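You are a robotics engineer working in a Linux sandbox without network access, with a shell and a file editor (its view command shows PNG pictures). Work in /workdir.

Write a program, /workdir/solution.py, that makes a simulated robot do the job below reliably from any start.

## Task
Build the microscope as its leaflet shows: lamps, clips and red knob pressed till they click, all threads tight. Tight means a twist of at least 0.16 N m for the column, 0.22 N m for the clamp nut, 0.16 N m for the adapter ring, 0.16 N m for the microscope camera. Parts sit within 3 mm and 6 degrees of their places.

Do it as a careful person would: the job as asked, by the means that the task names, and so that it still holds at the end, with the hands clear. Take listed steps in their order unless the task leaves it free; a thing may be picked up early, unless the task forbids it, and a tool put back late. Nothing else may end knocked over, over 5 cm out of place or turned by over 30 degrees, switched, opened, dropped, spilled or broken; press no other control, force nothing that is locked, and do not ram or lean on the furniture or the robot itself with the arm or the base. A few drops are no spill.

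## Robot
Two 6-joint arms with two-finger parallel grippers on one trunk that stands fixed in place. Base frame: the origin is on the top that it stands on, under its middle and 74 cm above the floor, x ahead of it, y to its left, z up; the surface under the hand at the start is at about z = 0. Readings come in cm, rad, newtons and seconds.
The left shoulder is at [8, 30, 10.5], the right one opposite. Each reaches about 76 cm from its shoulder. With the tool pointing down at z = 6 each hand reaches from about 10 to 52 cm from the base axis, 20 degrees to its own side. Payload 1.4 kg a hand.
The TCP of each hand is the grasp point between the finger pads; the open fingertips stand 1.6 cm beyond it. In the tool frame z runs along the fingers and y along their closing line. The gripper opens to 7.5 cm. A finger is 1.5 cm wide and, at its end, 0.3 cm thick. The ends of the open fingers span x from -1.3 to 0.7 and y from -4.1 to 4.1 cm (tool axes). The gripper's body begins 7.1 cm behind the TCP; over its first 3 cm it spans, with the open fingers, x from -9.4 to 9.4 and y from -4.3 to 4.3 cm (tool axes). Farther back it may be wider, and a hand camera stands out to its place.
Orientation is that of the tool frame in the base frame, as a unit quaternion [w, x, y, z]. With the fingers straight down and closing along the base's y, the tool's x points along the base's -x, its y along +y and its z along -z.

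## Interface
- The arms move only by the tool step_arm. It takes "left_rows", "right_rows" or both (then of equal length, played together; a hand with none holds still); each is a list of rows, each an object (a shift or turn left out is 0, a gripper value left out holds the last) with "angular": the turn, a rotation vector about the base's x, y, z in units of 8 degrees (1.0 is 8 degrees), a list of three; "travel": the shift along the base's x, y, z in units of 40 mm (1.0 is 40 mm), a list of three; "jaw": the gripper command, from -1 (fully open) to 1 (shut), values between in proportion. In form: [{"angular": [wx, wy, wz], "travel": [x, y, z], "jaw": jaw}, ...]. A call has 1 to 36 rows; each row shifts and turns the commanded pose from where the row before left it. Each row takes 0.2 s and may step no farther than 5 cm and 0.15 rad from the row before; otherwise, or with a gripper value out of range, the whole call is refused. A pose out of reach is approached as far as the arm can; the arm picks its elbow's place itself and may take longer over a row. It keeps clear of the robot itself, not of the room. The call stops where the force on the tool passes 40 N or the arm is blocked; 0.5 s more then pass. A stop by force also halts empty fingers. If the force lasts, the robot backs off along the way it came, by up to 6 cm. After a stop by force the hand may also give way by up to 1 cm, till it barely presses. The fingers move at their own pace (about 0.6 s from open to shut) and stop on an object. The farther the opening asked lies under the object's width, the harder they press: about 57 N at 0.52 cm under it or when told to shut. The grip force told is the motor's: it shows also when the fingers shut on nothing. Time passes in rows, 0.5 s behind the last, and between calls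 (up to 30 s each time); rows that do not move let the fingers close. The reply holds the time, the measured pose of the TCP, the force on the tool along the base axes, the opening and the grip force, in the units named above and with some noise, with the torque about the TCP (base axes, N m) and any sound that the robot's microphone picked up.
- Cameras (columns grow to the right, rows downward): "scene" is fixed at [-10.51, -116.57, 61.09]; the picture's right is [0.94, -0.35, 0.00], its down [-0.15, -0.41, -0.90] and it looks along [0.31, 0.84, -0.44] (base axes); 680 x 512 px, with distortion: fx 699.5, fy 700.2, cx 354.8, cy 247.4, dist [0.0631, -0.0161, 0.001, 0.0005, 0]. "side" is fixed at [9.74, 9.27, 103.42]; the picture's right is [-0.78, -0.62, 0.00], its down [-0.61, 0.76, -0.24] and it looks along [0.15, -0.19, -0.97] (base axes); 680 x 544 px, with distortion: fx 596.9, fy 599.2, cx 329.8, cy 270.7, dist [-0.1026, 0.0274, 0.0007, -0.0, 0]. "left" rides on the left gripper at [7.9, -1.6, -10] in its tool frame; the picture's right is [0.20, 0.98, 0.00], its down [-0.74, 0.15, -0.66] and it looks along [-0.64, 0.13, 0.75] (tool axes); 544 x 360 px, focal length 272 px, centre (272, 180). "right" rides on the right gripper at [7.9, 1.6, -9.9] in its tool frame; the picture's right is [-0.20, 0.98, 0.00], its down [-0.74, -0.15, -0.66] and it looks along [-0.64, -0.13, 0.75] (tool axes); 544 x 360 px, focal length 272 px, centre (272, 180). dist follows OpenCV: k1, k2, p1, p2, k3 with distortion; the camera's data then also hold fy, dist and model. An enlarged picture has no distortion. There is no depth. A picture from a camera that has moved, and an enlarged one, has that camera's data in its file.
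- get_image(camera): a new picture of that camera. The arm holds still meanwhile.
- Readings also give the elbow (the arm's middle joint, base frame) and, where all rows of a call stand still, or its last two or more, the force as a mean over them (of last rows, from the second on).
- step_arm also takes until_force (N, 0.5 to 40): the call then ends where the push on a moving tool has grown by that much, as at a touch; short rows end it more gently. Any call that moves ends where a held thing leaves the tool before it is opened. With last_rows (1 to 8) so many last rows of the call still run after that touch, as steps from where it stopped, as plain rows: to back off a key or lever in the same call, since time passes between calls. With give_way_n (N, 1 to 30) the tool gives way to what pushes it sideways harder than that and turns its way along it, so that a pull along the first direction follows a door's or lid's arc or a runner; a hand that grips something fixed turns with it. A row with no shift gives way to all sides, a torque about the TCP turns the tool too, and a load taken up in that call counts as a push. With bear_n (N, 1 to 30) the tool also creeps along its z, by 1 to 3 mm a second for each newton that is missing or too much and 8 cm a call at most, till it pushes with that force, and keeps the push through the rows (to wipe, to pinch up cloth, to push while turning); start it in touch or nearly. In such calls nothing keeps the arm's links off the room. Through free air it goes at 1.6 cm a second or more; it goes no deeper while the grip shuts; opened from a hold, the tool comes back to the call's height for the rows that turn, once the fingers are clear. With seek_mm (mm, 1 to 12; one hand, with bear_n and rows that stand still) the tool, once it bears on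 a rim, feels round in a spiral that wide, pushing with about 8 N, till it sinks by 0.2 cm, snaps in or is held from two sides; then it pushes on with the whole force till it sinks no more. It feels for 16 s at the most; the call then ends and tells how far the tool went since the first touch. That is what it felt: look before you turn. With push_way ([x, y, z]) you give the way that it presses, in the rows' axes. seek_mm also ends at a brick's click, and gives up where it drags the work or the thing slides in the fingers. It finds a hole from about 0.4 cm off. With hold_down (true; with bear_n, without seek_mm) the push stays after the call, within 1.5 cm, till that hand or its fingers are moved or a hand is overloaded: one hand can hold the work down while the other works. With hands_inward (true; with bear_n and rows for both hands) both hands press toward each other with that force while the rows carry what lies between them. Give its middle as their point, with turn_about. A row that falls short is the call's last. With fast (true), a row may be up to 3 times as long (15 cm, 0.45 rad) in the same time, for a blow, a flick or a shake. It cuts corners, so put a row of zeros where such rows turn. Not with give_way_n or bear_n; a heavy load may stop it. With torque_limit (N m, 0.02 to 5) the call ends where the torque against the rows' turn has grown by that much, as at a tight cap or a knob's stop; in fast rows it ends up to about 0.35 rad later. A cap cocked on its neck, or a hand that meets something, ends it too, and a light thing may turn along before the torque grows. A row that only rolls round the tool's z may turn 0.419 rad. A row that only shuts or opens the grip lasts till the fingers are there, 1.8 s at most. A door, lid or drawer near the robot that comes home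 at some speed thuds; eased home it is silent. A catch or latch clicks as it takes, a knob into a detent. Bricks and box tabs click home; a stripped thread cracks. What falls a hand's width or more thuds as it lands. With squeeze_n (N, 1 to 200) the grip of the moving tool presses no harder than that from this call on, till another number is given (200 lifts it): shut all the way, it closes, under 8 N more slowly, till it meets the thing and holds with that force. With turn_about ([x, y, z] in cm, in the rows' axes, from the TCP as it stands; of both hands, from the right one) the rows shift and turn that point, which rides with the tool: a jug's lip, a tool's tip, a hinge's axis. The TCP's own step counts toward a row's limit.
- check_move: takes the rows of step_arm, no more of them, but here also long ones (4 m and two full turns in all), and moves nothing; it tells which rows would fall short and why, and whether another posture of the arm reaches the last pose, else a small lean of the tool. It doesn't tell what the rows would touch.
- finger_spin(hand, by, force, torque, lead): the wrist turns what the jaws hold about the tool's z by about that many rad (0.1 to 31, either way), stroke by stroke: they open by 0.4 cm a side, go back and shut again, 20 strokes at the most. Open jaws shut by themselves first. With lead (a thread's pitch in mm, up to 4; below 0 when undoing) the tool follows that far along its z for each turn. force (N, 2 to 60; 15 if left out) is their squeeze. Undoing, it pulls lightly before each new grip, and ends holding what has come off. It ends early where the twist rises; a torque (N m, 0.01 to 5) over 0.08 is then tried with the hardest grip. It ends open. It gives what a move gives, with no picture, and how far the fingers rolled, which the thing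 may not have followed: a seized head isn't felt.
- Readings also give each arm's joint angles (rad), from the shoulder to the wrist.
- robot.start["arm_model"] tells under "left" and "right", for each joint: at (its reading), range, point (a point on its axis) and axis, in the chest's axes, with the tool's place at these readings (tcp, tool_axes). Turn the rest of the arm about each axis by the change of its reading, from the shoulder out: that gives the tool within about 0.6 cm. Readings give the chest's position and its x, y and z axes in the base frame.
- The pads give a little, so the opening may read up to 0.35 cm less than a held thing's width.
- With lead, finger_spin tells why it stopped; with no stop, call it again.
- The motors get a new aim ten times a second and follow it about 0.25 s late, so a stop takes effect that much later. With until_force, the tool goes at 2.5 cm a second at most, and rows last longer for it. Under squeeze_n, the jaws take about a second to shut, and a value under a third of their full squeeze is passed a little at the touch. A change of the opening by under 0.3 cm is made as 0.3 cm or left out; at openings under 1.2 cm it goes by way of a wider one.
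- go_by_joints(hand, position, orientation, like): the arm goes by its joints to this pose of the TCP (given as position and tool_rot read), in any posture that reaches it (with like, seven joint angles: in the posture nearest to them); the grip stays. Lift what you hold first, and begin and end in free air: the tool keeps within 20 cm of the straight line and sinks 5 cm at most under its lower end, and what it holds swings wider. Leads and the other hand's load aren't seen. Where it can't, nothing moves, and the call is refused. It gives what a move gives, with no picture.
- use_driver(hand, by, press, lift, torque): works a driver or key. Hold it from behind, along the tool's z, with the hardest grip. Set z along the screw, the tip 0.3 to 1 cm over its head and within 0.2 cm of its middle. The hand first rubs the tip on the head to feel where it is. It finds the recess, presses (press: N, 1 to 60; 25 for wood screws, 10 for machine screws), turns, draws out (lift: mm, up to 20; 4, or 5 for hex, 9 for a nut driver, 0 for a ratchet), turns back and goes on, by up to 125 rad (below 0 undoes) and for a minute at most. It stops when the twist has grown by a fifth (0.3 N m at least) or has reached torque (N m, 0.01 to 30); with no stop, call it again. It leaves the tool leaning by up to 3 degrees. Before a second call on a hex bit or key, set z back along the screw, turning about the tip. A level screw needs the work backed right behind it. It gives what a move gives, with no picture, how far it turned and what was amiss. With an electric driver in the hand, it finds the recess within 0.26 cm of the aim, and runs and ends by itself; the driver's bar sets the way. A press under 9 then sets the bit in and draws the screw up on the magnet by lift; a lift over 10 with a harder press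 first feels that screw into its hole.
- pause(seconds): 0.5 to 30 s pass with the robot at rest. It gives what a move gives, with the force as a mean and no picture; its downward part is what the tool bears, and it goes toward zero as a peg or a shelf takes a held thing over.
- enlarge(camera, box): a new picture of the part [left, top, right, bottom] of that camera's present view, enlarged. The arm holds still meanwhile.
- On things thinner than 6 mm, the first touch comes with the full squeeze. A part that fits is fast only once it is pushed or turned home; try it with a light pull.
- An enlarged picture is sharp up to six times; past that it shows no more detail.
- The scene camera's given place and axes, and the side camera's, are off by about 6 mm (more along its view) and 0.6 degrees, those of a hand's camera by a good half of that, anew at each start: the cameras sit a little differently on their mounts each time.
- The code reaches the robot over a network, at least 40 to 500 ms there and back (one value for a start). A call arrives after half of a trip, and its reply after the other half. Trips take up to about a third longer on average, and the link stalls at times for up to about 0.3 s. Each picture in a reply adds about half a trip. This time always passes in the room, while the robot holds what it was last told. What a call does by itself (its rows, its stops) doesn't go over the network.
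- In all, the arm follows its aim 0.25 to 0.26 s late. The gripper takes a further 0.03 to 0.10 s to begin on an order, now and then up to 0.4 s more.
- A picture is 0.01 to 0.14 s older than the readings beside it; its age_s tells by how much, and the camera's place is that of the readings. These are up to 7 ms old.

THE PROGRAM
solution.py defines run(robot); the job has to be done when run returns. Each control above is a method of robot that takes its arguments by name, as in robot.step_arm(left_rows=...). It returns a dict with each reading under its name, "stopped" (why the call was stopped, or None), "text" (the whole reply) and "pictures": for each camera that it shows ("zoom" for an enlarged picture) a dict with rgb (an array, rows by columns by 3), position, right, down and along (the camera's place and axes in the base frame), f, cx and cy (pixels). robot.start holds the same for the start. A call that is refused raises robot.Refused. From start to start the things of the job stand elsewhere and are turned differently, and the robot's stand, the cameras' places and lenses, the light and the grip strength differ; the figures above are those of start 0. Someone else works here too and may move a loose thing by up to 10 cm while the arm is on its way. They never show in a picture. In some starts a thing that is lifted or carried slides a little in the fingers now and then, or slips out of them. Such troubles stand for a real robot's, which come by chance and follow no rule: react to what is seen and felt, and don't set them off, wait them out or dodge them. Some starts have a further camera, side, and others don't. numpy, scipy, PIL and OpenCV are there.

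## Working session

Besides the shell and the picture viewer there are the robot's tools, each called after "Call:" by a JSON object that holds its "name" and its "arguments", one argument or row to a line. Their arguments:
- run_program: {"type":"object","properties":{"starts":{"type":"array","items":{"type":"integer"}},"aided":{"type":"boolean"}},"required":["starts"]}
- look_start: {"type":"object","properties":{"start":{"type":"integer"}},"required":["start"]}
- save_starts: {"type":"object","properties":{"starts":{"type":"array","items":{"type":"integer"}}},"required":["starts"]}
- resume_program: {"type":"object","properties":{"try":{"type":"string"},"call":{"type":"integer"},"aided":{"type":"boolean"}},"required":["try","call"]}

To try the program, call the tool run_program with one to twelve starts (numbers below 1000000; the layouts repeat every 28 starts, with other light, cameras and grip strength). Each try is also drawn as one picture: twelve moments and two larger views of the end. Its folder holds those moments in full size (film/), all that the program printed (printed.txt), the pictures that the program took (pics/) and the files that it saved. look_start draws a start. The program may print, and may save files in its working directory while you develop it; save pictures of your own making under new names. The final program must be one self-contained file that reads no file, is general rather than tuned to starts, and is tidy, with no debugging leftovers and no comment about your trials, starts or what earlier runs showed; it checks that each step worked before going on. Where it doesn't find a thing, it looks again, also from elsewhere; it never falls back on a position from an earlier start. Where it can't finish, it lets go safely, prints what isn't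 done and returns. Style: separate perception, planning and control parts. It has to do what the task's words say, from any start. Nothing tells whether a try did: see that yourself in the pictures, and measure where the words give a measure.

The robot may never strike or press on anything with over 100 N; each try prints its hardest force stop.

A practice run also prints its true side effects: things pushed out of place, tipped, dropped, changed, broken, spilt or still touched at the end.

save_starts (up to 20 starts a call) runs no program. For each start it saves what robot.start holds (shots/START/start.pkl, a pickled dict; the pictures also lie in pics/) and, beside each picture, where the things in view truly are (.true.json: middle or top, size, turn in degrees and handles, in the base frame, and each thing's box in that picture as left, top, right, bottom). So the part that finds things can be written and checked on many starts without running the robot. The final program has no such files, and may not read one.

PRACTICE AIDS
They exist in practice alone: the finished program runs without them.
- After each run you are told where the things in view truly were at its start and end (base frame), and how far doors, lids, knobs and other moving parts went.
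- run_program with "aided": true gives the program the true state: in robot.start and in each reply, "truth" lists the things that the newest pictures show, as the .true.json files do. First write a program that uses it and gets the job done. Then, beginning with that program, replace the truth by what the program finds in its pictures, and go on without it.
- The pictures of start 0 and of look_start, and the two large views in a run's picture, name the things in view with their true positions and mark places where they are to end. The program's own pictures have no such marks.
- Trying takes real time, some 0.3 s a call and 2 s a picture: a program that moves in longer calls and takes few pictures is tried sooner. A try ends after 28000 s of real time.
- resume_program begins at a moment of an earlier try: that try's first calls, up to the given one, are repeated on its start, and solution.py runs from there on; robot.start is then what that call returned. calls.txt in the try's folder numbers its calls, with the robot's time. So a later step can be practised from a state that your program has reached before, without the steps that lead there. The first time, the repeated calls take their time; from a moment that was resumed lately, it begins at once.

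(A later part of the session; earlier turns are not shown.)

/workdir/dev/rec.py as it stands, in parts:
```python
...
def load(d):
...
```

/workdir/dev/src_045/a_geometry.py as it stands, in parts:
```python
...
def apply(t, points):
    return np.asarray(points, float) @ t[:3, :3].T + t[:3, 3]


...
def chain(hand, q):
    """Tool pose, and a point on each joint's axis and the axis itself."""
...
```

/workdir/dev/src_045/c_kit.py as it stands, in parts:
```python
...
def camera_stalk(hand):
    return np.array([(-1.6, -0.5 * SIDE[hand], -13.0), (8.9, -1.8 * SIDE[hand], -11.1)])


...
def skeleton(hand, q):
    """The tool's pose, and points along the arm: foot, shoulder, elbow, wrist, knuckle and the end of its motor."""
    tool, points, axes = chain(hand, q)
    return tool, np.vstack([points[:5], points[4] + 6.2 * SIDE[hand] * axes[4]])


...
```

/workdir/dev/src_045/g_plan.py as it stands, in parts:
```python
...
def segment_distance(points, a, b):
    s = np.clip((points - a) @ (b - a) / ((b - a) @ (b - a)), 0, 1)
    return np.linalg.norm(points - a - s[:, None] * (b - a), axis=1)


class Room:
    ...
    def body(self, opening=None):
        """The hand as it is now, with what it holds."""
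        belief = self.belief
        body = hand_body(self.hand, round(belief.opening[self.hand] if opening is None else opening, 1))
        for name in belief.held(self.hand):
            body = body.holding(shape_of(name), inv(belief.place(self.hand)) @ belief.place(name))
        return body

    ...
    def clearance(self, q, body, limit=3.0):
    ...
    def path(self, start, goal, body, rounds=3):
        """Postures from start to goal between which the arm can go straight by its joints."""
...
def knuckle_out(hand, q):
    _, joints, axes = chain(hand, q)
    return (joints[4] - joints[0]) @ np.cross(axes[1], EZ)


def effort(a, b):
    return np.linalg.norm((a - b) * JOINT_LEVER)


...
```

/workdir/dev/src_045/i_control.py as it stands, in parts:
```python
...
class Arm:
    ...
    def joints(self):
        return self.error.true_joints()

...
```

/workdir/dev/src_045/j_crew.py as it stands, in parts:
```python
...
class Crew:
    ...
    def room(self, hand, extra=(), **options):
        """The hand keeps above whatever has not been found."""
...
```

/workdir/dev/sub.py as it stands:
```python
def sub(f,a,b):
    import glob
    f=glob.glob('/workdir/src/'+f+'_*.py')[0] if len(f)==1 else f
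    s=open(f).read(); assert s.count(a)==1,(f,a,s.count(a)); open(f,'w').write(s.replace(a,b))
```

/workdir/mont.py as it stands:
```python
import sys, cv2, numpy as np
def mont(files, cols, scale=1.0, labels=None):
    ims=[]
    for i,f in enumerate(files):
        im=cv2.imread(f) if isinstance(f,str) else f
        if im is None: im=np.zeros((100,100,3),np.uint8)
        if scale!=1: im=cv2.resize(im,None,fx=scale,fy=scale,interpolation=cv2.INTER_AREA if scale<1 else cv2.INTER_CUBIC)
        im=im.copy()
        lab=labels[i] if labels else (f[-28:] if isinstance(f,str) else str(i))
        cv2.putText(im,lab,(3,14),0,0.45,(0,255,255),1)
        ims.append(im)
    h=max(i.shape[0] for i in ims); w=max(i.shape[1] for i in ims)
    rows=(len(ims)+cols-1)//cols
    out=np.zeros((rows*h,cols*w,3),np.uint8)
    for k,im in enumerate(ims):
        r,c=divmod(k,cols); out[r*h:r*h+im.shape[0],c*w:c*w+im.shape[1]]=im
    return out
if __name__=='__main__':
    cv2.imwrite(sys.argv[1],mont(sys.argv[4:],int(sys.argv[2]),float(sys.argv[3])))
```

```bash
cd /workdir && cat src/l_screw.py src/m_build.py
```

```text
from k_job import *

# =====================================================================================
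# The job, part 2: threads.
# =====================================================================================


class Screwing:
    """One hand at a part on its thread, turning it stroke by stroke; at is the hand's angle along the stroke."""

    def __init__(self, crew, name):
        self.crew, self.belief, self.name, self.thread = crew, crew.belief, name, PARTS[name].thread
        self.turning = self.prepare(*self.choose())
        self.arm, self.at, self.turned = crew.arms[self.turning.hand], self.turning.length / 2, 0.0
        log("TURN", name, self.arm.hand, self.turning.lean / DEG, self.turning.length / DEG, self.turning.grip.tip)
        self.hover = way_out(crew.room(self.arm.hand), self.arc(self.at)[0], self.turning.body)
        if self.hover is None:
            raise NoWay(f"no way to the {name}")
        self.arm.open(self.turning.grip.round_about)
        crew.go(self.arm.hand, self.arm.posture(self.hover), self.turning.arc(0, self.turning.length)[::3])
        crew.eyes.measure_all(crew.eyes.picture(self.arm.hand))
        if not self.look() and not crew.confirm(name, OTHER[self.arm.hand]):
            raise Missing(name)
        self.arm.line(self.arc(self.at)[0])

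    def choose(self):
        """How one hand is to turn the part, and how the other one is to hold what would turn along."""
        belief, name, drags = self.belief, self.name, self.thread.drags
        ways = [way for _, way in steadied_turnings(belief, name)] if drags else [(t, None) for t in turnings(belief, name)]
        for turning, taking in ways[:25]:
            stops = [(turning, turning.tool(turning.length / 2, 0.1))]
            stops += [(taking, belief.place(drags) @ taking.hold)] if drags else []
            if all(way_out(self.crew.room(way.hand, other_arm=False), tool, way.body) is not None for way, tool in stops):
                return turning, taking
        raise NoWay(f"no way to turn the {name}")

    def prepare(self, turning, taking):
        if taking:
            self.crew.steady(self.thread.drags, taking)
        return turning

    @property
    def height(self):
        return self.crew.miss_of(self.name)[2]

    def arc(self, end):
        return self.turning.arc(self.at, end, self.height)[1:]

    def look(self):
        foot = points_of(self.name, self.belief.place(self.name) @ upright(0, 0, -1), (-1, 5.5))
        return self.crew.inspect(self.arm.hand, self.name, foot)

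    def square(self, angle):
        """The first angle from a given one on at which the fingers meet the part's faces squarely."""
        if is_round(self.name):
            return angle
        yaw = yaw_of(inv(PARTS[self.name].seat) @ self.belief.local[self.name])
        return angle + (self.turning.first - angle - yaw + 3 * DEG) % (np.pi / 2) - 3 * DEG

    def reach_back(self, start):
        """Swing the open hand to where the next stroke can begin."""
        for opening in (self.turning.grip.round_about, None):
            goal = self.square(start)
            if opening or abs(goal - self.at) > 2 * DEG:
                self.arm.line(*self.arc(goal), step=1.9, opening=opening)
                self.at = goal
                self.look()

    def turn(self, end, squeeze):
        """Grip the part if need be, and turn it; tells the twist at the end, or None if the fingers came off."""
        arm, belief, angle = self.arm, self.belief, end - self.at
        grip = dict(opening=0, squeeze_n=squeeze) if belief.opening[arm.hand] > self.turning.grip.width + 0.4 else {}
        try:
            arm.line(*self.arc(end), push=2, step=1.9, rest=1, **grip)
            twist = np.sign(angle) * arm.twist(belief.place(self.name)[:3, 3])
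        except Trouble:
            twist, short = None, rotvec(arm.tool @ inv(self.turning.tool(end)))[2]
            end, angle = end - short, angle - short
        self.at, self.turned = end, self.turned + max(angle, 0.1)
        belief.local[self.name] = belief.local[self.name] @ upright(0, 0, 0, -angle)
        belief.loosen(self.name, spread((0.008, 0.008, 0.04 * abs(angle)), (0.2, 0.2, 5 * shows_yaw(self.name))))
        belief.loosen("base", in_plane(belief.place("base"), 0.01, 0.05, 0, 0))
        self.crew.allow_creep(0.35)
        log("turn", angle / DEG, twist, arm.force, self.height, belief.opening[arm.hand])
        return twist

    def stroke(self, squeeze, most=np.inf):
        """One stroke, in short pieces near the seat; tells the twist at its end."""
        self.reach_back(max(0, (self.turning.length - most) / 2) if is_round(self.name) else 0)
        end = min(self.turning.length, self.at + most)
        for angle in np.linspace(self.at, end, 2 + int((end - self.at) / (36 * DEG)) * (self.height < 0.17))[1:]:
            twist = self.turn(angle, squeeze)
            if twist is None or twist > 0.24:
                break
        return twist or 0.0

    def run_down(self, height, turns=9.0):
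        """Turn till the part is down to a height or meets with a twist; tells whether it came to that."""
        goal = self.turned + 2 * np.pi * turns
        while self.turned < goal:
            if self.height < height or self.stroke(self.thread.squeeze) > 0.24:
                return True
        return False

    def tighten(self):
        """Turn on till a fresh grip, too, meets with more than the twist that is asked for and the arm's own friction."""
        squeeze = self.thread.squeeze
        for _ in range(8):
            if not self.run_down(-np.inf):
                raise Trouble(f"the {self.name} turns without getting tight")
            twist = self.stroke(squeeze, 25 * DEG)
            if twist > self.thread.tight + 0.2:
                return
            squeeze = min(squeeze * (1.25 if twist > 0.2 else 1), 200)
        raise Trouble(f"the {self.name} doesn't get tight")

    def leave(self):
        self.arm.line(*self.arc(self.turning.length / 2), step=1.9, opening=self.turning.grip.round_about)
        self.look()
        self.arm.line(self.hover)
        self.crew.let_be()


class Ratchet(Screwing):
    """A hand at the camera, whose lens lies loosely in its arm.

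    While the other hand holds the lens, a turn of the camera draws both threads between them tight; while it doesn't,
    all three parts turn together."""

    def prepare(self, turning, taking):
        self.pinch, self.holder = taking, self.crew.arms[taking.hand]
        self.low = turning.whole.first - turning.first
        self.high = self.low + turning.length
        log("RATCHET", self.low / DEG, self.high / DEG, taking.lean / DEG, taking.heading / DEG)
        return turning.whole

    def pull(self):
        """One stroke against the held lens, in short pieces; tells the greatest twist."""
        most = 0.0
        for angle in np.linspace(self.low, self.high, 2 + int((self.high - self.low) / (10 * DEG)))[1:]:
            twist = self.turn(angle, self.thread.squeeze)
            most = max(most, twist or 0.0)
            if twist is None or most > self.thread.tight + 0.2:
                break
        self.arm.relax()
        return most

    def tighten(self):
        """Pull till two strokes running meet with more than the twist asked for and the arm's own friction."""
        crew, squeeze, twists = self.crew, self.thread.squeeze, []
        self.reach_back(max(0, self.low - np.pi / 2))
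        self.turn(self.low, squeeze)
        crew.busy.add(self.arm.hand)
        crew.close_on(self.thread.drags, [(0, self.pinch)], squeeze)
        while len(twists) < 8:
            twists.append(self.pull())
            self.holder.open(self.pinch.grip.ajar)
            if len(twists) > 1 and min(twists[-2:]) > self.thread.tight + 0.2:
                return self.dismiss_holder()
            self.turn(self.low, squeeze)
            squeeze *= 1.2 if 0.2 < twists[-1] <= self.thread.tight + 0.2 else 1
            crew.shut_on(self.thread.drags, self.pinch, squeeze)
        raise Trouble(f"the {self.name} doesn't get tight")

    def dismiss_holder(self):
        self.holder.relax()
        self.holder.open(self.pinch.grip.opening)
        self.crew.withdraw(self.holder.hand)
        self.crew.park(self.holder.hand, [self.arm.posture(tool) for tool in self.turning.arc(0, self.turning.length)[::3]])
        self.crew.busy.clear()

    def face_front(self):
        """Turn the camera till it is square with the base."""
        for _ in range(6):
            self.reach_back(0)
            askew = self.crew.yaw_on_base(self.name)
            log("askew", askew / DEG)
            if abs(askew) < 1.5 * DEG:
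                break
            self.turn(min((self.at + askew + 4 * DEG) % np.pi - 4 * DEG, self.turning.length), self.thread.squeeze)
from l_screw import *

# =====================================================================================
# The job, part 3: the order of things, and what to do when a step has not come off.
# =====================================================================================


class Builder(Handler):
    def __init__(self, robot, belief=None):
        super().__init__(robot, belief)
        self.done, self.nut_eased = [], False

    def build(self):
        self.persist(self.survey)
        for name in PARTS:
            self.persist(self.install, name)
            self.done.append(name)
            checkpoint(self, name)
        self.persist(self.stand_back)

    def install(self, name):
        for thing in ("base", name):
            self.find(self.belief.root(thing))
        self.allow_settling()
        if self.belief.parent[name] != PARTS[name].host:
            putting = self.fetch(name)
            self.deliver(self.load, putting)
        self.finish(name)

    def finish(self, name):
        """Do what is left to do with a part that is on its host."""
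        if PARTS[name].thread and name not in self.screwed:
            {"column": self.screw, "nut": self.clamp, "adapter": self.run_on, "camera": self.ratchet}[name](name)
            self.screwed.add(name)
        for _ in range(3):
            if not self.is_home(name):
                self.set_right(name)
        if not self.is_home(name):
            raise Trouble(f"the {name} is not home")
        self.settle_down(name)
        if name == "nut":
            self.true_arms()
        elif name in ("camera", "monitor"):
            self.secure()

    def stand_back(self):
        for hand in SIDE:
            self.park(hand)

    # ---------------------------------------------------------------- parts on their hosts

    def is_home(self, name):
        part, miss = PARTS[name], self.miss_of(name)
        play = part.play + 0.45 * DEG * self.clamped
        return miss[2] < 0.25 and abs(miss[5]) < play and (part.joint != "click" or name in self.clicked)

    def set_right(self, name):
        """Take hold of a part on its host again, to turn it, lower it or press it home."""
        log("REDO", name)
        load = self.grasp(name, self.planner(name).in_place()[:25])
        load.yaw, load.clicks_before = load.part.any_yaw * load.miss()[5], self.arms[load.hand].clicks
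        self.keep_free(load.hand, [self.arms[load.hand].tool, load.tool()])
        self.remeasure(load, points_of(name, load.seat()))
        self.set_home(load)

    def settle_down(self, name):
        """Take a part to be on its seat, turned as it was last seen."""
        local = self.rest_of(name) @ upright(0, 0, 0, yaw_of(inv(PARTS[name].seat) @ self.belief.local[name]))
        self.belief.put(name, local, spread((0.04, 0.04, 0.06), (0.7, 0.7, shows_yaw(name))), PARTS[name].host)

    def allow_settling(self):
        """Parts that lie loosely on the microscope may have shifted a little."""
        for name in self.done:
            if PARTS[name].joint == "loose":
                self.belief.loosen(name, spread(0.02, (0.4, 0.4, 0.6 * shows_yaw(name))))

    # ---------------------------------------------------------------- threads

    def screw(self, name):
        screwing = Screwing(self, name)
        screwing.tighten()
        screwing.leave()

    def clamp(self, name):
        self.screw(name)
        self.clamped, self.nut_eased = True, False
        for clamped in (*ARMS, "washer"):
            self.settle_down(clamped)

    def run_on(self, name):
        """Run the adapter down till the lens turns along; it is drawn tight together with the camera."""
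        screwing = Screwing(self, name)
        screwing.run_down(-0.05, 4.3)
        screwing.leave()

    def ratchet(self, name):
        ratchet = Ratchet(self, name)
        ratchet.run_down(-0.05, 4.3 if self.miss_of(name)[2] > 0.1 else 1.5)
        ratchet.tighten()
        ratchet.face_front()
        ratchet.leave()

    # ---------------------------------------------------------------- the three arms on the column

    def arms_askew(self):
        """Measure the arms against the base from the front; tells those that are turned too far, the worst first."""
        belief = self.belief
        self.allow_creep(2.0)
        points = np.vstack([points_of(name, belief.place(name))[::3] for name in ("base", "column", *ARMS)])
        for aside in (0.45, 1.4):
            for hand in SIDE:
                front = belief.place("base")[:3, :3] @ unit((-aside * SIDE[hand], -1, 0.9))
                self.view_from(hand, points, 28, lambda way: 5 * np.linalg.norm(way - front), belief.arm_things(OTHER[hand]))
                self.survey_site(hand, None, points)
            log("ARMS", *[self.miss_of(name)[2:] * SHOW[2:] for name in ARMS], np.sqrt([belief.doubt(name, "base")[5, 5] for name in ARMS]) / DEG)
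            if max(belief.doubt(name, "base")[5, 5] for name in ARMS) < (0.45 * DEG) ** 2:
                break
        return sorted([name for name in ARMS if not self.is_home(name)], key=lambda name: -abs(self.miss_of(name)[5]))

    def true_arms(self):
        """The arms creep round the column when they are worked on, even under the nut."""
        for _ in range(5):
            askew = self.arms_askew()
            if not askew:
                return
            self.nut_eased |= self.miss_of(askew[0])[5] < 0
            self.set_right(askew[0])
        raise Trouble(f"the {askew[0]} doesn't stay true")

    def secure(self):
        """Turning an arm back may ease the nut, and tightening the nut drags the arms along."""
        for _ in range(2):
            self.true_arms()
            if not self.nut_eased:
                return
            self.clamp("nut")
        self.true_arms()

    # ---------------------------------------------------------------- when a step has not come off

    def free_load(self, load):
        """Draw a held part out of its fit, or tell that it has left the hand."""
        arm = self.arms[load.hand]
        if abs(arm.shut() + 0.15 - load.grip.width) > 0.6:
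            self.load, arm.weight = None, 0.0
            return False
        miss = load.miss()
        if load.name in self.done or self.has_clicked(load):
            self.set_down_in_place(load)
        elif np.hypot(*miss[:2]) < 1.5 and miss[2] < load.part.depth + 0.5:
            arm.line(load.swung(load.part.depth + 1.2), step=0.5)
        return True

    def clear_hands(self):
        self.swept, self.busy = [], set()
        self.let_be()
        for hand, arm in self.arms.items():
            if not self.belief.held(hand):
                arm.relax()
                if arm.reply.get(hand + "_finger_force", 0) > 5:
                    arm.open(min(self.belief.opening[hand] + 1.2, OPEN))
                self.withdraw(hand)

    def recover(self, trouble):
        """Get the hands clear and the belief right again."""
        belief, load = self.belief, self.load
        missing = trouble.name if isinstance(trouble, Missing) else None
        if load is not None and not self.free_load(load):
            missing = load.name
            belief.hang(missing, None)
        self.clear_hands()
        if missing and belief.root(missing) not in SIDE:
            root = belief.root(missing)
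            hand = min(SIDE, key=lambda hand: np.linalg.norm(self.arms[hand].tool[:3, 3] - belief.place(root)[:3, 3]))
            self.find_again(missing if root == missing or self.confirm(root, hand) else root)

    def persist(self, step, *arguments):
        last = None
        for _ in range(8):
            try:
                if last:
                    self.recover(last)
                return step(*arguments)
            except Trouble as trouble:
                log("TROUBLE", trouble)
                checkpoint(self, "trouble")
                last = trouble
        raise last

    def lay_down(self):
        """Put whatever is in a hand on a free spot of the table."""
        if self.load is not None and self.free_load(self.load) and self.load is not None:
            for _, way in self.planner(self.load.name).resting_places(self.load.taking(), self.free_spots(self.load.name))[:1]:
                self.put_aside(self.load, way.place)

    def give_up(self, trouble):
        for step in (self.lay_down, self.clear_hands, self.stand_back):
            with suppress(Trouble):
                step()
        print(f"Stopped: {trouble}. Not done: {', '.join(name for name in PARTS if name not in self.done) or 'standing back'}.")


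def run(robot):
    builder = Builder(robot)
    try:
        builder.build()
        print("The microscope is built.")
    except Trouble as trouble:
        builder.give_up(trouble)
```

```bash
cd /workdir && cat dev/devrun.py dev/probe.py dev/sub.py dev/st.py dev/lg.py t14.py t21.py && cat dev/build.py && ls runs | tail -20 && df -h /workdir | tail -1
```

```text
"""dev only: logging, overlays, checkpoints"""
import sys,os,time,pickle,traceback; sys.path[:0]=['/workdir/dev','/workdir/src']
from rec import Rec
from m_build import *
np.set_printoptions(suppress=True,precision=2,linewidth=200)
class D: pass
def log(*w):
    D.f.write(f'{D.rec.n-1+D.n0} '+' '.join('%.2f'%x if isinstance(x,float) else str(x) for x in w)+'\n'); D.f.flush()
def overlay(eyes,view,name,fit):
    view.dev=getattr(view,'dev',[]); sh=shape_of(name)
    o=Outline(view,sh,fit.place,eyes.belief.things([name]),300) if fit.count else None
    if o is not None and len(o.points):
        px=view.project(apply(fit.place,o.points)); D.rec.note(n=view.n,name=name,camera=view.camera,place=fit.place,share=fit.share,tools={h:(eyes.belief.place(h+" fingers"),eyes.belief.opening[h]) for h in SIDE},px=px.astype(np.float32),ok=np.abs(o.match(px,2*fit.tolerance))<fit.tolerance)
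def start(robot,n0=0):
    D.rec=Rec(robot); D.f=open('log.txt','w'); D.t0=time.time(); D.n0=n0
    for m in list(sys.modules.values()):
        if getattr(m,'__file__',None) and '/workdir/src/' in m.__file__: m.log=log; m.checkpoint=keep
    om,ov=Eyes.measure,Eyes.view
    def view(s,*a):
        v=ov(s,*a); v.n=D.rec.n-1; return v
    def measure(s,v,name,*a,**k):
        f=om(s,v,name,*a,**k)
        if f.count: log('   fit',v.hand[0],name,f.count,'%.2f/%.1f'%(f.share,f.surprise),'' if f.sound else 'BAD'); overlay(s,v,name,f)
        return f
    Eyes.view,Eyes.measure=view,measure
    return D.rec
def save(b,tag,**kw):
    pickle.dump(dict(belief=b.belief,weights={h:a.weight for h,a in b.arms.items()},arms={h:(a.aim,a.trim) for h,a in b.arms.items()},attrs={k:v for k,v in vars(b).items() if k not in('robot','belief','eyes','arms') and not callable(v)},call=D.rec.n-1+D.n0,**kw),open(f'state_{tag}.pkl','wb')); log('SAVED',tag,'wall %d cpu %d'%(time.time()-D.t0,time.process_time()))
def keep(b,tag): save(b,tag if tag!='trouble' else 'trouble%d'%(D.rec.n-1+D.n0))
def resume(robot,run,tag,call=None):
    """belief from a checkpoint; robot.start is the reply of that call"""
    import glob
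    d=sorted(glob.glob('/workdir/runs/'+(run.replace('.','_start') if '.' in run else run+'*')))[-1]
    S=pickle.load(open(f'{d}/state_{tag}.pkl','rb')); S['call']=call or S['call']; open('n0','w').write(str(S['call']))
    S['belief'].lost=getattr(S['belief'],'lost',set()); S['attrs'].setdefault('sought',{})
    robot=start(robot,S['call']); b=Builder(robot,S['belief'])
    for k,v in S.get('attrs',{}).items(): setattr(b,k,v)
    for h,(aim,trim) in S.get('arms',{}).items(): b.arms[h].aim,b.arms[h].trim=aim,trim
    for h,w in S.get('weights',{}).items(): b.arms[h].weight=w
    if b.load:
        l=b.load; old=l.grip; l.part=PARTS[l.name]; l.grip=l.planned.grip=min(l.part.grips,key=lambda g:abs(g.width-old.width)+abs(g.tip-old.tip)+np.abs(np.subtract(g.at,old.at)).sum())
    return robot,b,b.belief,S
def heard(r): return [l for l in r['text'].split('\n') if not l.startswith(('left_','right_','time','chest','left joints','right joints','stops so'))]
def guard(b,f):
    try: f()
    except Exception as e:
        save(b,'crash'); tb=traceback.extract_tb(e.__traceback__); print('CRASH',D.rec.n-1+D.n0,repr(e),[f'{os.path.basename(t.filename)[:1]}:{t.name}:{t.lineno}' for t in tb[1:]])
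def replay_aims(b,run,call):
    """bring the arms' aims from the checkpoint that `run` began with up to its call `call`"""
    import glob; from rec import load
    d=sorted(glob.glob('/workdir/runs/'+(run.replace('.','_start') if '.' in run else run+'*')))[-1]; n0=int(open(d+'/n0').read()); open('n0','w').write(str(call)); D.n0=call
    for n,name,kw,r in load(d):
        if name!='step_arm' or n+n0>call: continue
        for h,a in b.arms.items():
            for w in kw.get(h+'_rows',[]): a.aim=pose(a.aim[:3,3]+4*np.array(w.get('travel',[0,0,0])),rot(np.array(w.get('angular',[0,0,0]))*8*DEG)@a.aim[:3,:3])
            if r['stopped'] and h+'_rows' in kw: a.aim=chain(h,np.delete(r[h+'_joint angles'],2))[0]
import sys; sys.path.insert(0,'/workdir/dev')
from devrun import *
def run(robot):
    b=Builder(start(robot)); guard(b,b.build)
def sub(f,a,b):
    import glob
    f=glob.glob('/workdir/src/'+f+'_*.py')[0] if len(f)==1 else f
    s=open(f).read(); assert s.count(a)==1,(f,a,s.count(a)); open(f,'w').write(s.replace(a,b))
"""python dev/st.py FIRST [LAST] [-n N]: where each run got to"""
import sys,glob,re,os
A=sys.argv[1:]; N=0
if '-n' in A: i=A.index('-n'); N=int(A[i+1]); del A[i:i+2]
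for d in sorted(glob.glob('/workdir/runs/*')):
    k=int(os.path.basename(d).split('_')[0])
    if not int(A[0])<=k<=int(A[1] if len(A)>1 else 1e6) or not os.path.exists(d+'/log.txt'): continue
    L=[l for l in open(d+'/log.txt') if ' fit ' not in l]
    saved=[l.split("SAVED")[1].strip() for l in L if 'SAVED' in l and 'crash' not in l]
    print(os.path.basename(d),'last:',saved[-1] if saved else '-',L[-1].split()[0] if L else '',
          {w:sum(w in l for l in L) for w in ('TROUBLE','DETOUR','wiggled','REDO') if any(w in l for l in L)})
    for l in [l for l in L if 'TROUBLE' in l][:6]+(L[-N:] if N else []): print('    ',re.sub(r'(?<![\d.])(-?)0\.',r'\1.',' '.join(l.split()))[:200])
"""python dev/lg.py RUN[_startS] [from to] [-a|-q] [-g REGEX]: log with fits folded (only doubtful ones unless -a)"""
import sys,glob,re
V=sys.argv[1:]; G=None
if '-g' in V: i=V.index('-g'); G=V[i+1]; del V[i:i+2]
def rundir(r): return sorted(glob.glob('/workdir/runs/'+(r.replace('.','_start') if '.' in r else r+'*')))[-1]
d=rundir(V[0]); A=[a for a in V[1:] if a[0]!='-']
a,b=(int(A[0]),int(A[1])) if A else (0,1e9); buf=''
for l in open(d+'/log.txt'):
    w=l.split()
    if not w[0].isdigit() or not a<=int(w[0])<=b or G and not re.search(G,l): continue
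    if w[1]=='fit':
        if '-a' in V or 'BAD' in l and '-q' not in V: buf+=' | '+w[0]+' '.join(w[2:]).replace('BAD','X')
    else:
        if buf: print('  ',buf[:500]); buf=''
        print(re.sub(r'(?<![\d.])(-?)0\.',r'\1.',' '.join(w))[:260])
if buf: print('  ',buf[:500])
import sys,glob; sys.path.insert(0,'dev')
from devrun import *
from fake import Fake
def offline(run,tag='crash'):
    d=sorted(glob.glob('/workdir/runs/'+(run.replace('.','_start') if '.' in run else run+'*')))[-1]; S=pickle.load(open(f'{d}/state_{tag}.pkl','rb'))
    S['belief'].lost=getattr(S['belief'],'lost',set()); S['attrs'].setdefault('sought',{})
    b=Builder(Fake(0)); b.belief=b.eyes.belief=S['belief']
    for k,v in S['attrs'].items(): setattr(b,k,v)
    for h,a in b.arms.items(): a.belief=b.belief; a.error=b.belief.errors[h]
    return b,b.belief
if __name__=='__main__':
    b,B=offline('026'); l=b.load; room=b.room('left'); body=room.body()
    place=upright(16,2,0,-60*DEG); q=joints_for('left',shifted(place@l.hold,3*EZ)); q0=b.arms['left'].joints
    print(q0,q,room.clearance(q0,body),room.clearance(q,body),b.room('left',other_arm=False).clearance(q,body), b.arms['right'].tool[:3,3],knuckle_out('left',q))
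    for s in np.linspace(0,1,11): print('%.1f'%room.clearance(q0+s*(q-q0),body),end=' ')
    print([(n,B.place(n)[:3,3].round()) for n in B.names() if B.parent[n] is None])
    t=time.time()
    try: print(len(room.path(q0,q,body)))
    except NoWay: print('no')
    print(time.time()-t)
from t3 import *
def built(n,upto):
    b=world(n)
    for k,p in PARTS.items():
        b.put(k,p.seat,spread(.1,1),p.host)
        if k==upto: break
    return b
if __name__=='__main__':
  for n in range(0,28,2):
    b=built(n,'camera'); c=seat_of(b,'nut'); s='%d col %.0f,%.0f yaw %.0f'%(n,c[0,3],c[1,3],yaw_of(c)/DEG)
    for k in ('nut','adapter','camera'):
        b=built(n,k); T=turnings(b,k); s+=' | '+k
        for h in SIDE:
            t=[t for t in T if t.hand==h][:2]; s+=' '+h[0]+','.join('%.0f:%.0f'%(t.lean/DEG,t.length/DEG) for t in t)
    print(s,flush=True)
"""python dev/build.py [OUT]: join src/*.py into one file without the logging"""
import ast,glob,re,sys
out=[]
for f in sorted(glob.glob('/workdir/src/[a-z]_*.py')):
    s=open(f).read(); L=s.split('\n'); drop=set()
    for n in ast.walk(ast.parse(s)):
        kill=(isinstance(n,ast.Expr) and isinstance(n.value,ast.Call) and getattr(n.value.func,'id','') in('log','checkpoint')
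              or isinstance(n,ast.FunctionDef) and n.name in('log','checkpoint')
              or isinstance(n,ast.Assign) and getattr(n.targets[0],'id','')=='SHOW'
              or isinstance(n,ast.ImportFrom) and re.match('[a-z]_',n.module))
        if kill: drop|=set(range(n.lineno-1,n.end_lineno))
    out.append('\n'.join(l for i,l in enumerate(L) if i not in drop).strip('\n'))
head=open('/workdir/src/HEAD.txt').read().strip('\n')
s=re.sub(r'\n{4,}','\n\n\n',head+'\n\n'+'\n\n\n'.join(out)+'\n')
s=s.replace('def __init__(self, robot, belief=None):','def __init__(self, robot):').replace('super().__init__(robot, belief)','super().__init__(robot)').replace('belief or Belief()','Belief()')
ast.parse(s); assert 'SHOW' not in s and not re.search(r'(?<![.\w])log\(',s)
open(sys.argv[1] if len(sys.argv)>1 else '/workdir/solution.py','w').write(s); print(len(s.split('\n')),'lines')
031_start1
032_start1
033_start1
034_start1
035_start1
036_start1
037_start1
038_start1
039_start1
040_start1
041_start1
042_start1
043_start1
044_start1
045_start10
045_start11
045_start5
045_start7
045_start8
045_start9
/dev/vda        252G  3.7G   78G   5% /
```

```bash
cd /workdir; cat dev/ov.py; cat t30.py
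```

```text
"""python dev/ov.py RUN n n n : pictures with fit overlays -> v/a.png"""
import sys,glob; sys.path[:0]=['/workdir/dev','/workdir']
from rec import *
from mont import mont
d=sorted(glob.glob('/workdir/runs/'+(sys.argv[1].replace('.','_start') if '.' in sys.argv[1] else sys.argv[1]+'*')))[-1]; L=load(d); n0=int(open(d+'/log.txt').readline().split()[0]) if 0 else 0
import os
if os.path.exists(d+'/n0'): n0=int(open(d+'/n0').read())
if os.path.exists('/workdir/v/a.png'): os.remove('/workdir/v/a.png')
P=sorted(e[0] for e in L if e[1] in('get_image','enlarge')); used=[]
ims=[]; labs=[]; plain='-p' in sys.argv
for n in [int(a)-n0 for a in sys.argv[2:] if a[0]!='-']:
    n=min([k for k in P if k not in used],key=lambda k:abs(k-n-.1)); used.append(n)
    im=cv2.imread(glob.glob(f'{d}/im/{n:04d}_*')[0]); im=(255*(im/255.)**.85).astype(np.uint8)
    for e in L:
        if e[1]=='note' and e[2].get('n')==n and not plain:
            for p,ok in zip(e[2]['px'],e[2]['ok']): cv2.circle(im,tuple((p*16).round().astype(int).tolist()),10,(0,255,0) if ok else (255,0,255),-1,cv2.LINE_AA,4)
    ims.append(im); labs.append(str(n+n0))
cv2.imwrite('/workdir/v/a.png',mont(ims,min(3,len(ims)) if len(ims)!=4 else 2,1 if len(ims)<3 else .8,labs))
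"""replay the survey's pictures and print the merits of the searches"""
import sys; sys.path.insert(0,'dev')
from replay import *
import f_find
ol=f_find.likeness
def lk(fit,shape,around=()):
    m=ol(fit,shape,around)
    if m>0.25 or cur[0] in want: out.append('%s %.0f,%.0f %.2f(%.2f)'%(cur[0],*fit.place[:2,3],m,fit.share))
    return m
f_find.likeness=lk; cur=[0]; os_=Eyes.search
def se(s,view,name,*a): cur[0]=name; return os_(s,view,name,*a)
Eyes.search=se
run=sys.argv[1]; want=sys.argv[3:]
T=Tape(run); b=T.state(None); B=b.belief
for n in T.pictures(0,int(sys.argv[2])):
    out=[]; v=T.view(n); b.eyes.picture=lambda h:v; b.look_round(v.hand); print(n,' | '.join(out))
print([n for n in ON_TABLE if not B.knows(n)])
```

```bash
cd /workdir && cat > e1.py <<'EOF'
import sys; sys.path.insert(0,'dev')
from sub import sub
# separate floor
sub('g','''    """All that one arm has to keep clear of."""''','''    """All that one arm has to keep clear of; on its ways it also keeps above some level."""''')
sub('g','swept=(), apart=1.5, floor=0.0):\n        self.belief, self.hand, self.floor = belief, hand, floor','swept=(), apart=1.5, level=-np.inf):\n        self.belief, self.hand, self.level = belief, hand, level')
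sub('g','''        least = min(limit, own.min(), segment_distance(lens, joints[2], joints[3])[0] - 4.6,
                    (points[:, 2] - body.radii).min() - self.floor, links[:, 2].min() - LINK_RADIUS)''','''        least = min(limit, own.min(), segment_distance(lens, joints[2], joints[3])[0] - 4.6,
                    segment_distance(lens, joints[0], joints[1])[0] - 6.3,
                    (points[:, 2] - body.radii).min() + 0.15, links[:, 2].min() - LINK_RADIUS)''')
sub('g','''    def hides(self, eye, spot):''','''    def headroom(self, q, body):
        return apply(chain(self.hand, q)[0], body.points)[:, 2].min() - self.level if self.level > 0 else 99.0

    def hides(self, eye, spot):''')
sub('g','''        self.ends = [(q, room.clearance(q, body) - 0.15) for q in (start, goal)]''','''        self.ends = [(q, room.clearance(q, body) - 0.15, room.headroom(q, body) - 1.0) for q in (start, goal)]''')
sub('g','''        need = min(self.wanted, *[clear + 0.08 * effort(q, end) for end, clear in self.ends])
        return self.room.clearance(q, self.body, self.wanted + 2.5) - need''','''        need = min(self.wanted, *[clear + 0.08 * effort(q, end) for end, clear, _ in self.ends])
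        height = min(self.wanted, *[head + 0.1 * self.wanted * effort(q, end) for end, _, head in self.ends])
        return min(self.room.clearance(q, self.body, self.wanted + 2.5) - need, self.room.headroom(q, self.body) - height)''')
sub('g','''knuckle_out(hand, q) > 8 and room.clearance(q, body) > 2.0:''','''knuckle_out(hand, q) > 8 and min(room.clearance(q, body), room.headroom(q, body)) > 2.0:''')
EOF
python e1.py; cat dev/stops.py; python dev/stops.py 045 | head -40; cat dev/rec.py; ls runs/045_start7/*.pkl runs/045_start5/*.pkl
```

```text
"""python dev/stops.py RUN.START ...: calls that fell short"""
import sys,glob,os,re; sys.path[:0]=['/workdir/dev','/workdir/src']
from rec import *
np.set_printoptions(suppress=True,precision=2,linewidth=200)
for r in sys.argv[1:]:
  for d in sorted(glob.glob('/workdir/runs/'+(r.replace('.','_start') if '.' in r else r+'*'))):
    n0=int(open(d+'/n0').read()) if os.path.exists(d+'/n0') else 0; Q={}
    for n,name,kw,rep in load(d):
        if name=='note': continue
        for h in('left','right'):
            if h+'_joint angles' in rep: Q[h]=np.delete(rep[h+'_joint angles'],2),np.array(rep[h+'_position'])
        t=[l for l in rep.get('text','').split('\n') if 'out of reach' in l or 'stopped in' in l or 'heard' in l and not re.search('snap|click',l)]
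        if t:
            h='left' if 'left_rows' in kw else 'right'
            print(os.path.basename(d)[9:],n+n0,h,len(kw.get(h+'_rows',[])),re.sub(r'.*out of reach','',t[0])[:170],*Q[h],'other',Q['left' if h=='right' else 'right'][1])
10 749 right 3 , approached as far as the arm can: row 1 (row 1: the arm can't take that pose from this posture; short by 0.0 cm and 0.052 rad) [ 0.61 -0.    2.05  0.11  1.84  0.19] [43.92 -7.64 14.46] other [24.81 34.84 20.6 ]
10 838 left 11 , approached as far as the arm can: row 10 (row 10: the arm would meet the robot's body; short by 2.2 cm and 0.035 rad) [ 0.92 -0.91  2.75  0.41  1.94  0.3 ] [23.08 15.5   7.93] other [41.99 -9.05 20.72]
5 602 left 17 stopped in row 5 (left hand): the held thing left the tool; the commanded pose is now the measured one [0.23 0.34 1.49 1.22 1.55 1.06] [40.26 17.78 10.75] other [33.93 -8.42 21.79]
5 653 right 6 , approached as far as the arm can: row 2 (row 2: the arm would meet the robot's body; short by 0.6 cm and 0.0 rad) [-0.2  -0.49  2.48  0.78  1.36 -0.43] [ 25.42 -32.15   5.54] other [27.38  1.81 26.3 ]
5 1127 left 6 , approached as far as the arm can: row 4 (row 4: the arm would meet the robot's body; short by 0.3 cm and 0.0 rad) [-0.35 -0.7   2.7   0.86  1.05 -1.  ] [21.03 30.04  2.64] other [ 23.26 -17.49  27.02]
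5 1237 left 12 , approached as far as the arm can: row 11 (row 11: the arm would meet the robot's body; short by 1.4 cm and 0.052 rad) [ 0.53 -0.73  2.52  0.84  1.83  0.31] [22.72 23.76  7.67] other [ 35.18 -16.93  27.71]
5 1362 right 14 , approached as far as the arm can: row 1 (row 1: joint 4 at its end (1 is at the shoulder); short by 0.0 cm and 0.087 rad) [1.22 0.18 1.2  1.55 2.52 1.25] [27.57 -3.21 26.75] other [22.98 34.93 20.41]
5 1365 right 4 , approached as far as the arm can: row 2 (row 2: joint 4 at its end (1 is at the shoulder); short by 1.3 cm and 0.017 rad) [1.23 0.2  1.16 1.53 2.52 1.19] [27.88 -2.35 27.1 ] other [22.9  34.99 20.4 ]
7 855 left 4 , approached as far as the arm can: row 2 (row 2: the arm would meet the robot's body; short by 0.6 cm and 0.0 rad) [ 0.48 -0.66  2.7   0.53  1.86  0.33] [25.   23.93  3.32] other [ 35.6  -17.67  26.2 ]
7 963 left 4 , approached as far as the arm can: row 2 (row 2: the arm would meet the robot's body; short by 0.5 cm and 0.0 rad) [ 1.23 -0.8   2.67  0.86  2.25  0.91] [18.23 18.68  5.57] other [ 41.63 -18.44  28.13]
9 1205 left 4 , approached as far as the arm can: row 2 (row 2: joint 4 at its end (1 is at the shoulder); short by 0.5 cm and 0.017 rad) [-0.29 -0.47  1.71  1.52  1.55 -0.07] [21.39 34.71 23.84] other [ 13.82 -46.77  23.11]
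9 1206 left 4 , approached as far as the arm can: row 1 (row 1: joint 4 at its end (1 is at the shoulder); short by 0.6 cm and 0.017 rad) [-0.29 -0.47  1.71  1.53  1.55 -0.07] [21.17 34.67 23.7 ] other [ 13.82 -46.77  23.11]
9 1207 left 2 , approached as far as the arm can: row 1 (row 1: joint 4 at its end (1 is at the shoulder); short by 0.9 cm and 0.017 rad) [-0.3  -0.48  1.71  1.53  1.55 -0.08] [21.13 34.72 23.67] other [ 13.82 -46.77  23.11]
9 1208 left 3 , approached as far as the arm can: row 1 (row 1: joint 4 at its end (1 is at the shoulder); short by 0.8 cm and 0.035 rad) [-0.3  -0.48  1.73  1.53  1.55 -0.08] [20.84 34.74 23.34] other [ 13.82 -46.77  23.11]
9 1209 left 2 , approached as far as the arm can: row 1 (row 1: joint 4 at its end (1 is at the shoulder); short by 0.8 cm and 0.017 rad) [-0.3  -0.48  1.73  1.53  1.56 -0.08] [20.78 34.74 23.31] other [ 13.82 -46.77  23.11]
9 1210 left 4 , approached as far as the arm can: row 1 (row 1: joint 4 at its end (1 is at the shoulder); short by 0.5 cm and 0.017 rad) [-0.3  -0.49  1.75  1.53  1.56 -0.08] [20.47 34.68 22.89] other [ 13.82 -46.77  23.11]
9 1211 left 2 , approached as far as the arm can: row 1 (row 1: joint 4 at its end (1 is at the shoulder); short by 0.7 cm and 0.017 rad) [-0.3  -0.49  1.76  1.53  1.57 -0.08] [20.4  34.73 22.83] other [ 13.82 -46.77  23.11]
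"""dev only: record every call"""
import pickle, time, numpy as np, cv2, os
class Rec:
    def __init__(s, robot):
        s._r=robot; s.start=robot.start; s.Refused=robot.Refused; s.f=open('rec.pkl','wb'); s.n=0
        os.makedirs('im',exist_ok=True); s._save('start',{},robot.start)
    def _save(s,name,kw,r):
        d=dict(r); d['pictures']={}
        for c,p in r.get('pictures',{}).items():
            p=dict(p); fn=f'im/{s.n:04d}_{c}.jpg'; cv2.imwrite(fn,p.pop('rgb')[:,:,::-1],[cv2.IMWRITE_JPEG_QUALITY,98,cv2.IMWRITE_JPEG_SAMPLING_FACTOR,cv2.IMWRITE_JPEG_SAMPLING_FACTOR_444]); p['file']=fn; d['pictures'][c]=p
        pickle.dump((s.n,name,kw,d),s.f); s.f.flush(); s.n+=1
    def note(s,**kw):
        pickle.dump((s.n,'note',kw,{}),s.f); s.f.flush()
    def __getattr__(s,name):
        f=getattr(s._r,name)
        def g(**kw):
            r=f(**kw); s._save(name,kw,r); return r
        return g
def load(d):
    out=[]
    with open(d+'/rec.pkl','rb') as f:
        while True:
            try: e=pickle.load(f)
            except EOFError: break
            for p in e[3].get('pictures',{}).values(): p['file']=d+'/'+p['file']
            out.append(e)
    return out
def pic(p):
    p=dict(p); p['rgb']=cv2.imread(p['file'])[:,:,::-1].copy(); return p
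runs/045_start5/rec.pkl
runs/045_start5/state_adapter.pkl
runs/045_start5/state_clip 1.pkl
runs/045_start5/state_clip 2.pkl
runs/045_start5/state_collar.pkl
runs/045_start5/state_column.pkl
runs/045_start5/state_crash.pkl
runs/045_start5/state_focus arm.pkl
runs/045_start5/state_knob.pkl
runs/045_start5/state_lamp 1.pkl
runs/045_start5/state_lamp 2.pkl
runs/045_start5/state_lamp bracket.pkl
runs/045_start5/state_lens.pkl
runs/045_start5/state_nut.pkl
runs/045_start5/state_plate.pkl
runs/045_start5/state_ring light.pkl
runs/045_start5/state_screen bracket.pkl
runs/045_start5/state_spacer.pkl
runs/045_start5/state_trouble1002.pkl
runs/045_start5/state_trouble1127.pkl
runs/045_start5/state_trouble1237.pkl
runs/045_start5/state_trouble1362.pkl
runs/045_start5/state_trouble1365.pkl
runs/045_start5/state_trouble1380.pkl
runs/045_start5/state_trouble1437.pkl
runs/045_start5/state_trouble1521.pkl
runs/045_start5/state_trouble1588.pkl
runs/045_start5/state_trouble1655.pkl
runs/045_start5/state_trouble602.pkl
runs/045_start5/state_trouble653.pkl
runs/045_start5/state_washer.pkl
runs/045_start7/rec.pkl
runs/045_start7/state_adapter.pkl
runs/045_start7/state_clip 1.pkl
runs/045_start7/state_clip 2.pkl
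runs/045_start7/state_collar.pkl
runs/045_start7/state_column.pkl
runs/045_start7/state_crash.pkl
runs/045_start7/state_focus arm.pkl
runs/045_start7/state_knob.pkl
runs/045_start7/state_lamp 1.pkl
runs/045_start7/state_lamp 2.pkl
runs/045_start7/state_lamp bracket.pkl
runs/045_start7/state_lens.pkl
runs/045_start7/state_nut.pkl
runs/045_start7/state_plate.pkl
runs/045_start7/state_ring light.pkl
runs/045_start7/state_screen bracket.pkl
runs/045_start7/state_spacer.pkl
runs/045_start7/state_trouble1133.pkl
runs/045_start7/state_trouble1143.pkl
runs/045_start7/state_trouble1153.pkl
runs/045_start7/state_trouble1163.pkl
runs/045_start7/state_trouble1173.pkl
runs/045_start7/state_trouble1183.pkl
runs/045_start7/state_trouble1193.pkl
runs/045_start7/state_trouble855.pkl
runs/045_start7/state_trouble963.pkl
runs/045_start7/state_washer.pkl
```

```bash
cd /workdir && cat > t35.py <<'EOF'
import sys,glob,os,re; sys.path[:0]=['/workdir/dev','/workdir/src']
from rec import *
from m_build import *
np.set_printoptions(suppress=True,precision=2,linewidth=200)
def feats(h,q):
    tool,j=skeleton(h,q); lens=apply(tool,camera_stalk(h)[1:])
    return q[2],segment_distance(lens,j[0],j[1])[0],segment_distance(lens,j[1],j[2])[0],np.linalg.norm(j[3]-j[1]),segment_distance(j[4:6],j[1],j[2]).min()
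ok=[]
for d in sorted(glob.glob('/workdir/runs/0[34]*')):
    if not os.path.exists(d+'/rec.pkl'): continue
    try: L=load(d)
    except Exception: continue
    for n,name,kw,rep in L:
        if name!='step_arm': continue
        h='left' if 'left_rows' in kw else 'right'
        if h+'_joint angles' not in rep: continue
        q=np.delete(rep[h+'_joint angles'],2); f=feats(h,q)
        if "robot's body" in rep['text']: print(os.path.basename(d),n,h,np.array(f))
        else: ok.append(f)
ok=np.array(ok); print(len(ok))
print(np.sort(ok[:,0])[::-1][:60]); print(np.sort(ok[:,1])[:40]); print(np.sort(ok[:,2])[:20])
EOF
python t35.py
```

```text
045_start10 838 left [ 2.75  9.05  9.21 16.05 14.78]
045_start5 653 right [ 2.48  6.21  6.21 22.59 18.97]
045_start5 1127 left [ 2.7   7.79  8.23 17.34 12.95]
045_start5 1237 left [ 2.52  6.07  6.07 21.47 17.45]
045_start7 855 left [ 2.7   7.74  8.1  17.2  15.15]
045_start7 963 left [ 2.67  9.81  9.97 17.97 13.63]
4978
[3.   3.   2.99 2.96 2.95 2.95 2.95 2.94 2.94 2.93 2.93 2.93 2.93 2.92 2.92 2.92 2.91 2.91 2.91 2.91 2.91 2.91 2.91 2.9  2.9  2.9  2.9  2.89 2.89 2.89 2.89 2.89 2.87 2.87 2.87 2.87 2.87 2.86 2.86
 2.86 2.86 2.86 2.86 2.86 2.86 2.86 2.86 2.85 2.85 2.85 2.85 2.85 2.85 2.85 2.85 2.85 2.85 2.85 2.85 2.85]
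[5.96 6.17 6.28 7.04 7.1  7.12 7.15 7.18 7.19 7.19 7.28 7.33 7.33 7.47 7.51 7.54 7.57 7.64 7.68 7.7  7.74 7.8  7.82 7.85 7.86 7.86 8.03 8.07 8.13 8.13 8.19 8.2  8.22 8.23 8.24 8.25 8.26 8.34 8.35
 8.35]
[5.96 6.17 6.28 7.12 7.15 7.15 7.23 7.27 7.28 7.29 7.33 7.38 7.54 7.63 7.68 7.68 7.7  7.78 7.79 7.85]
```

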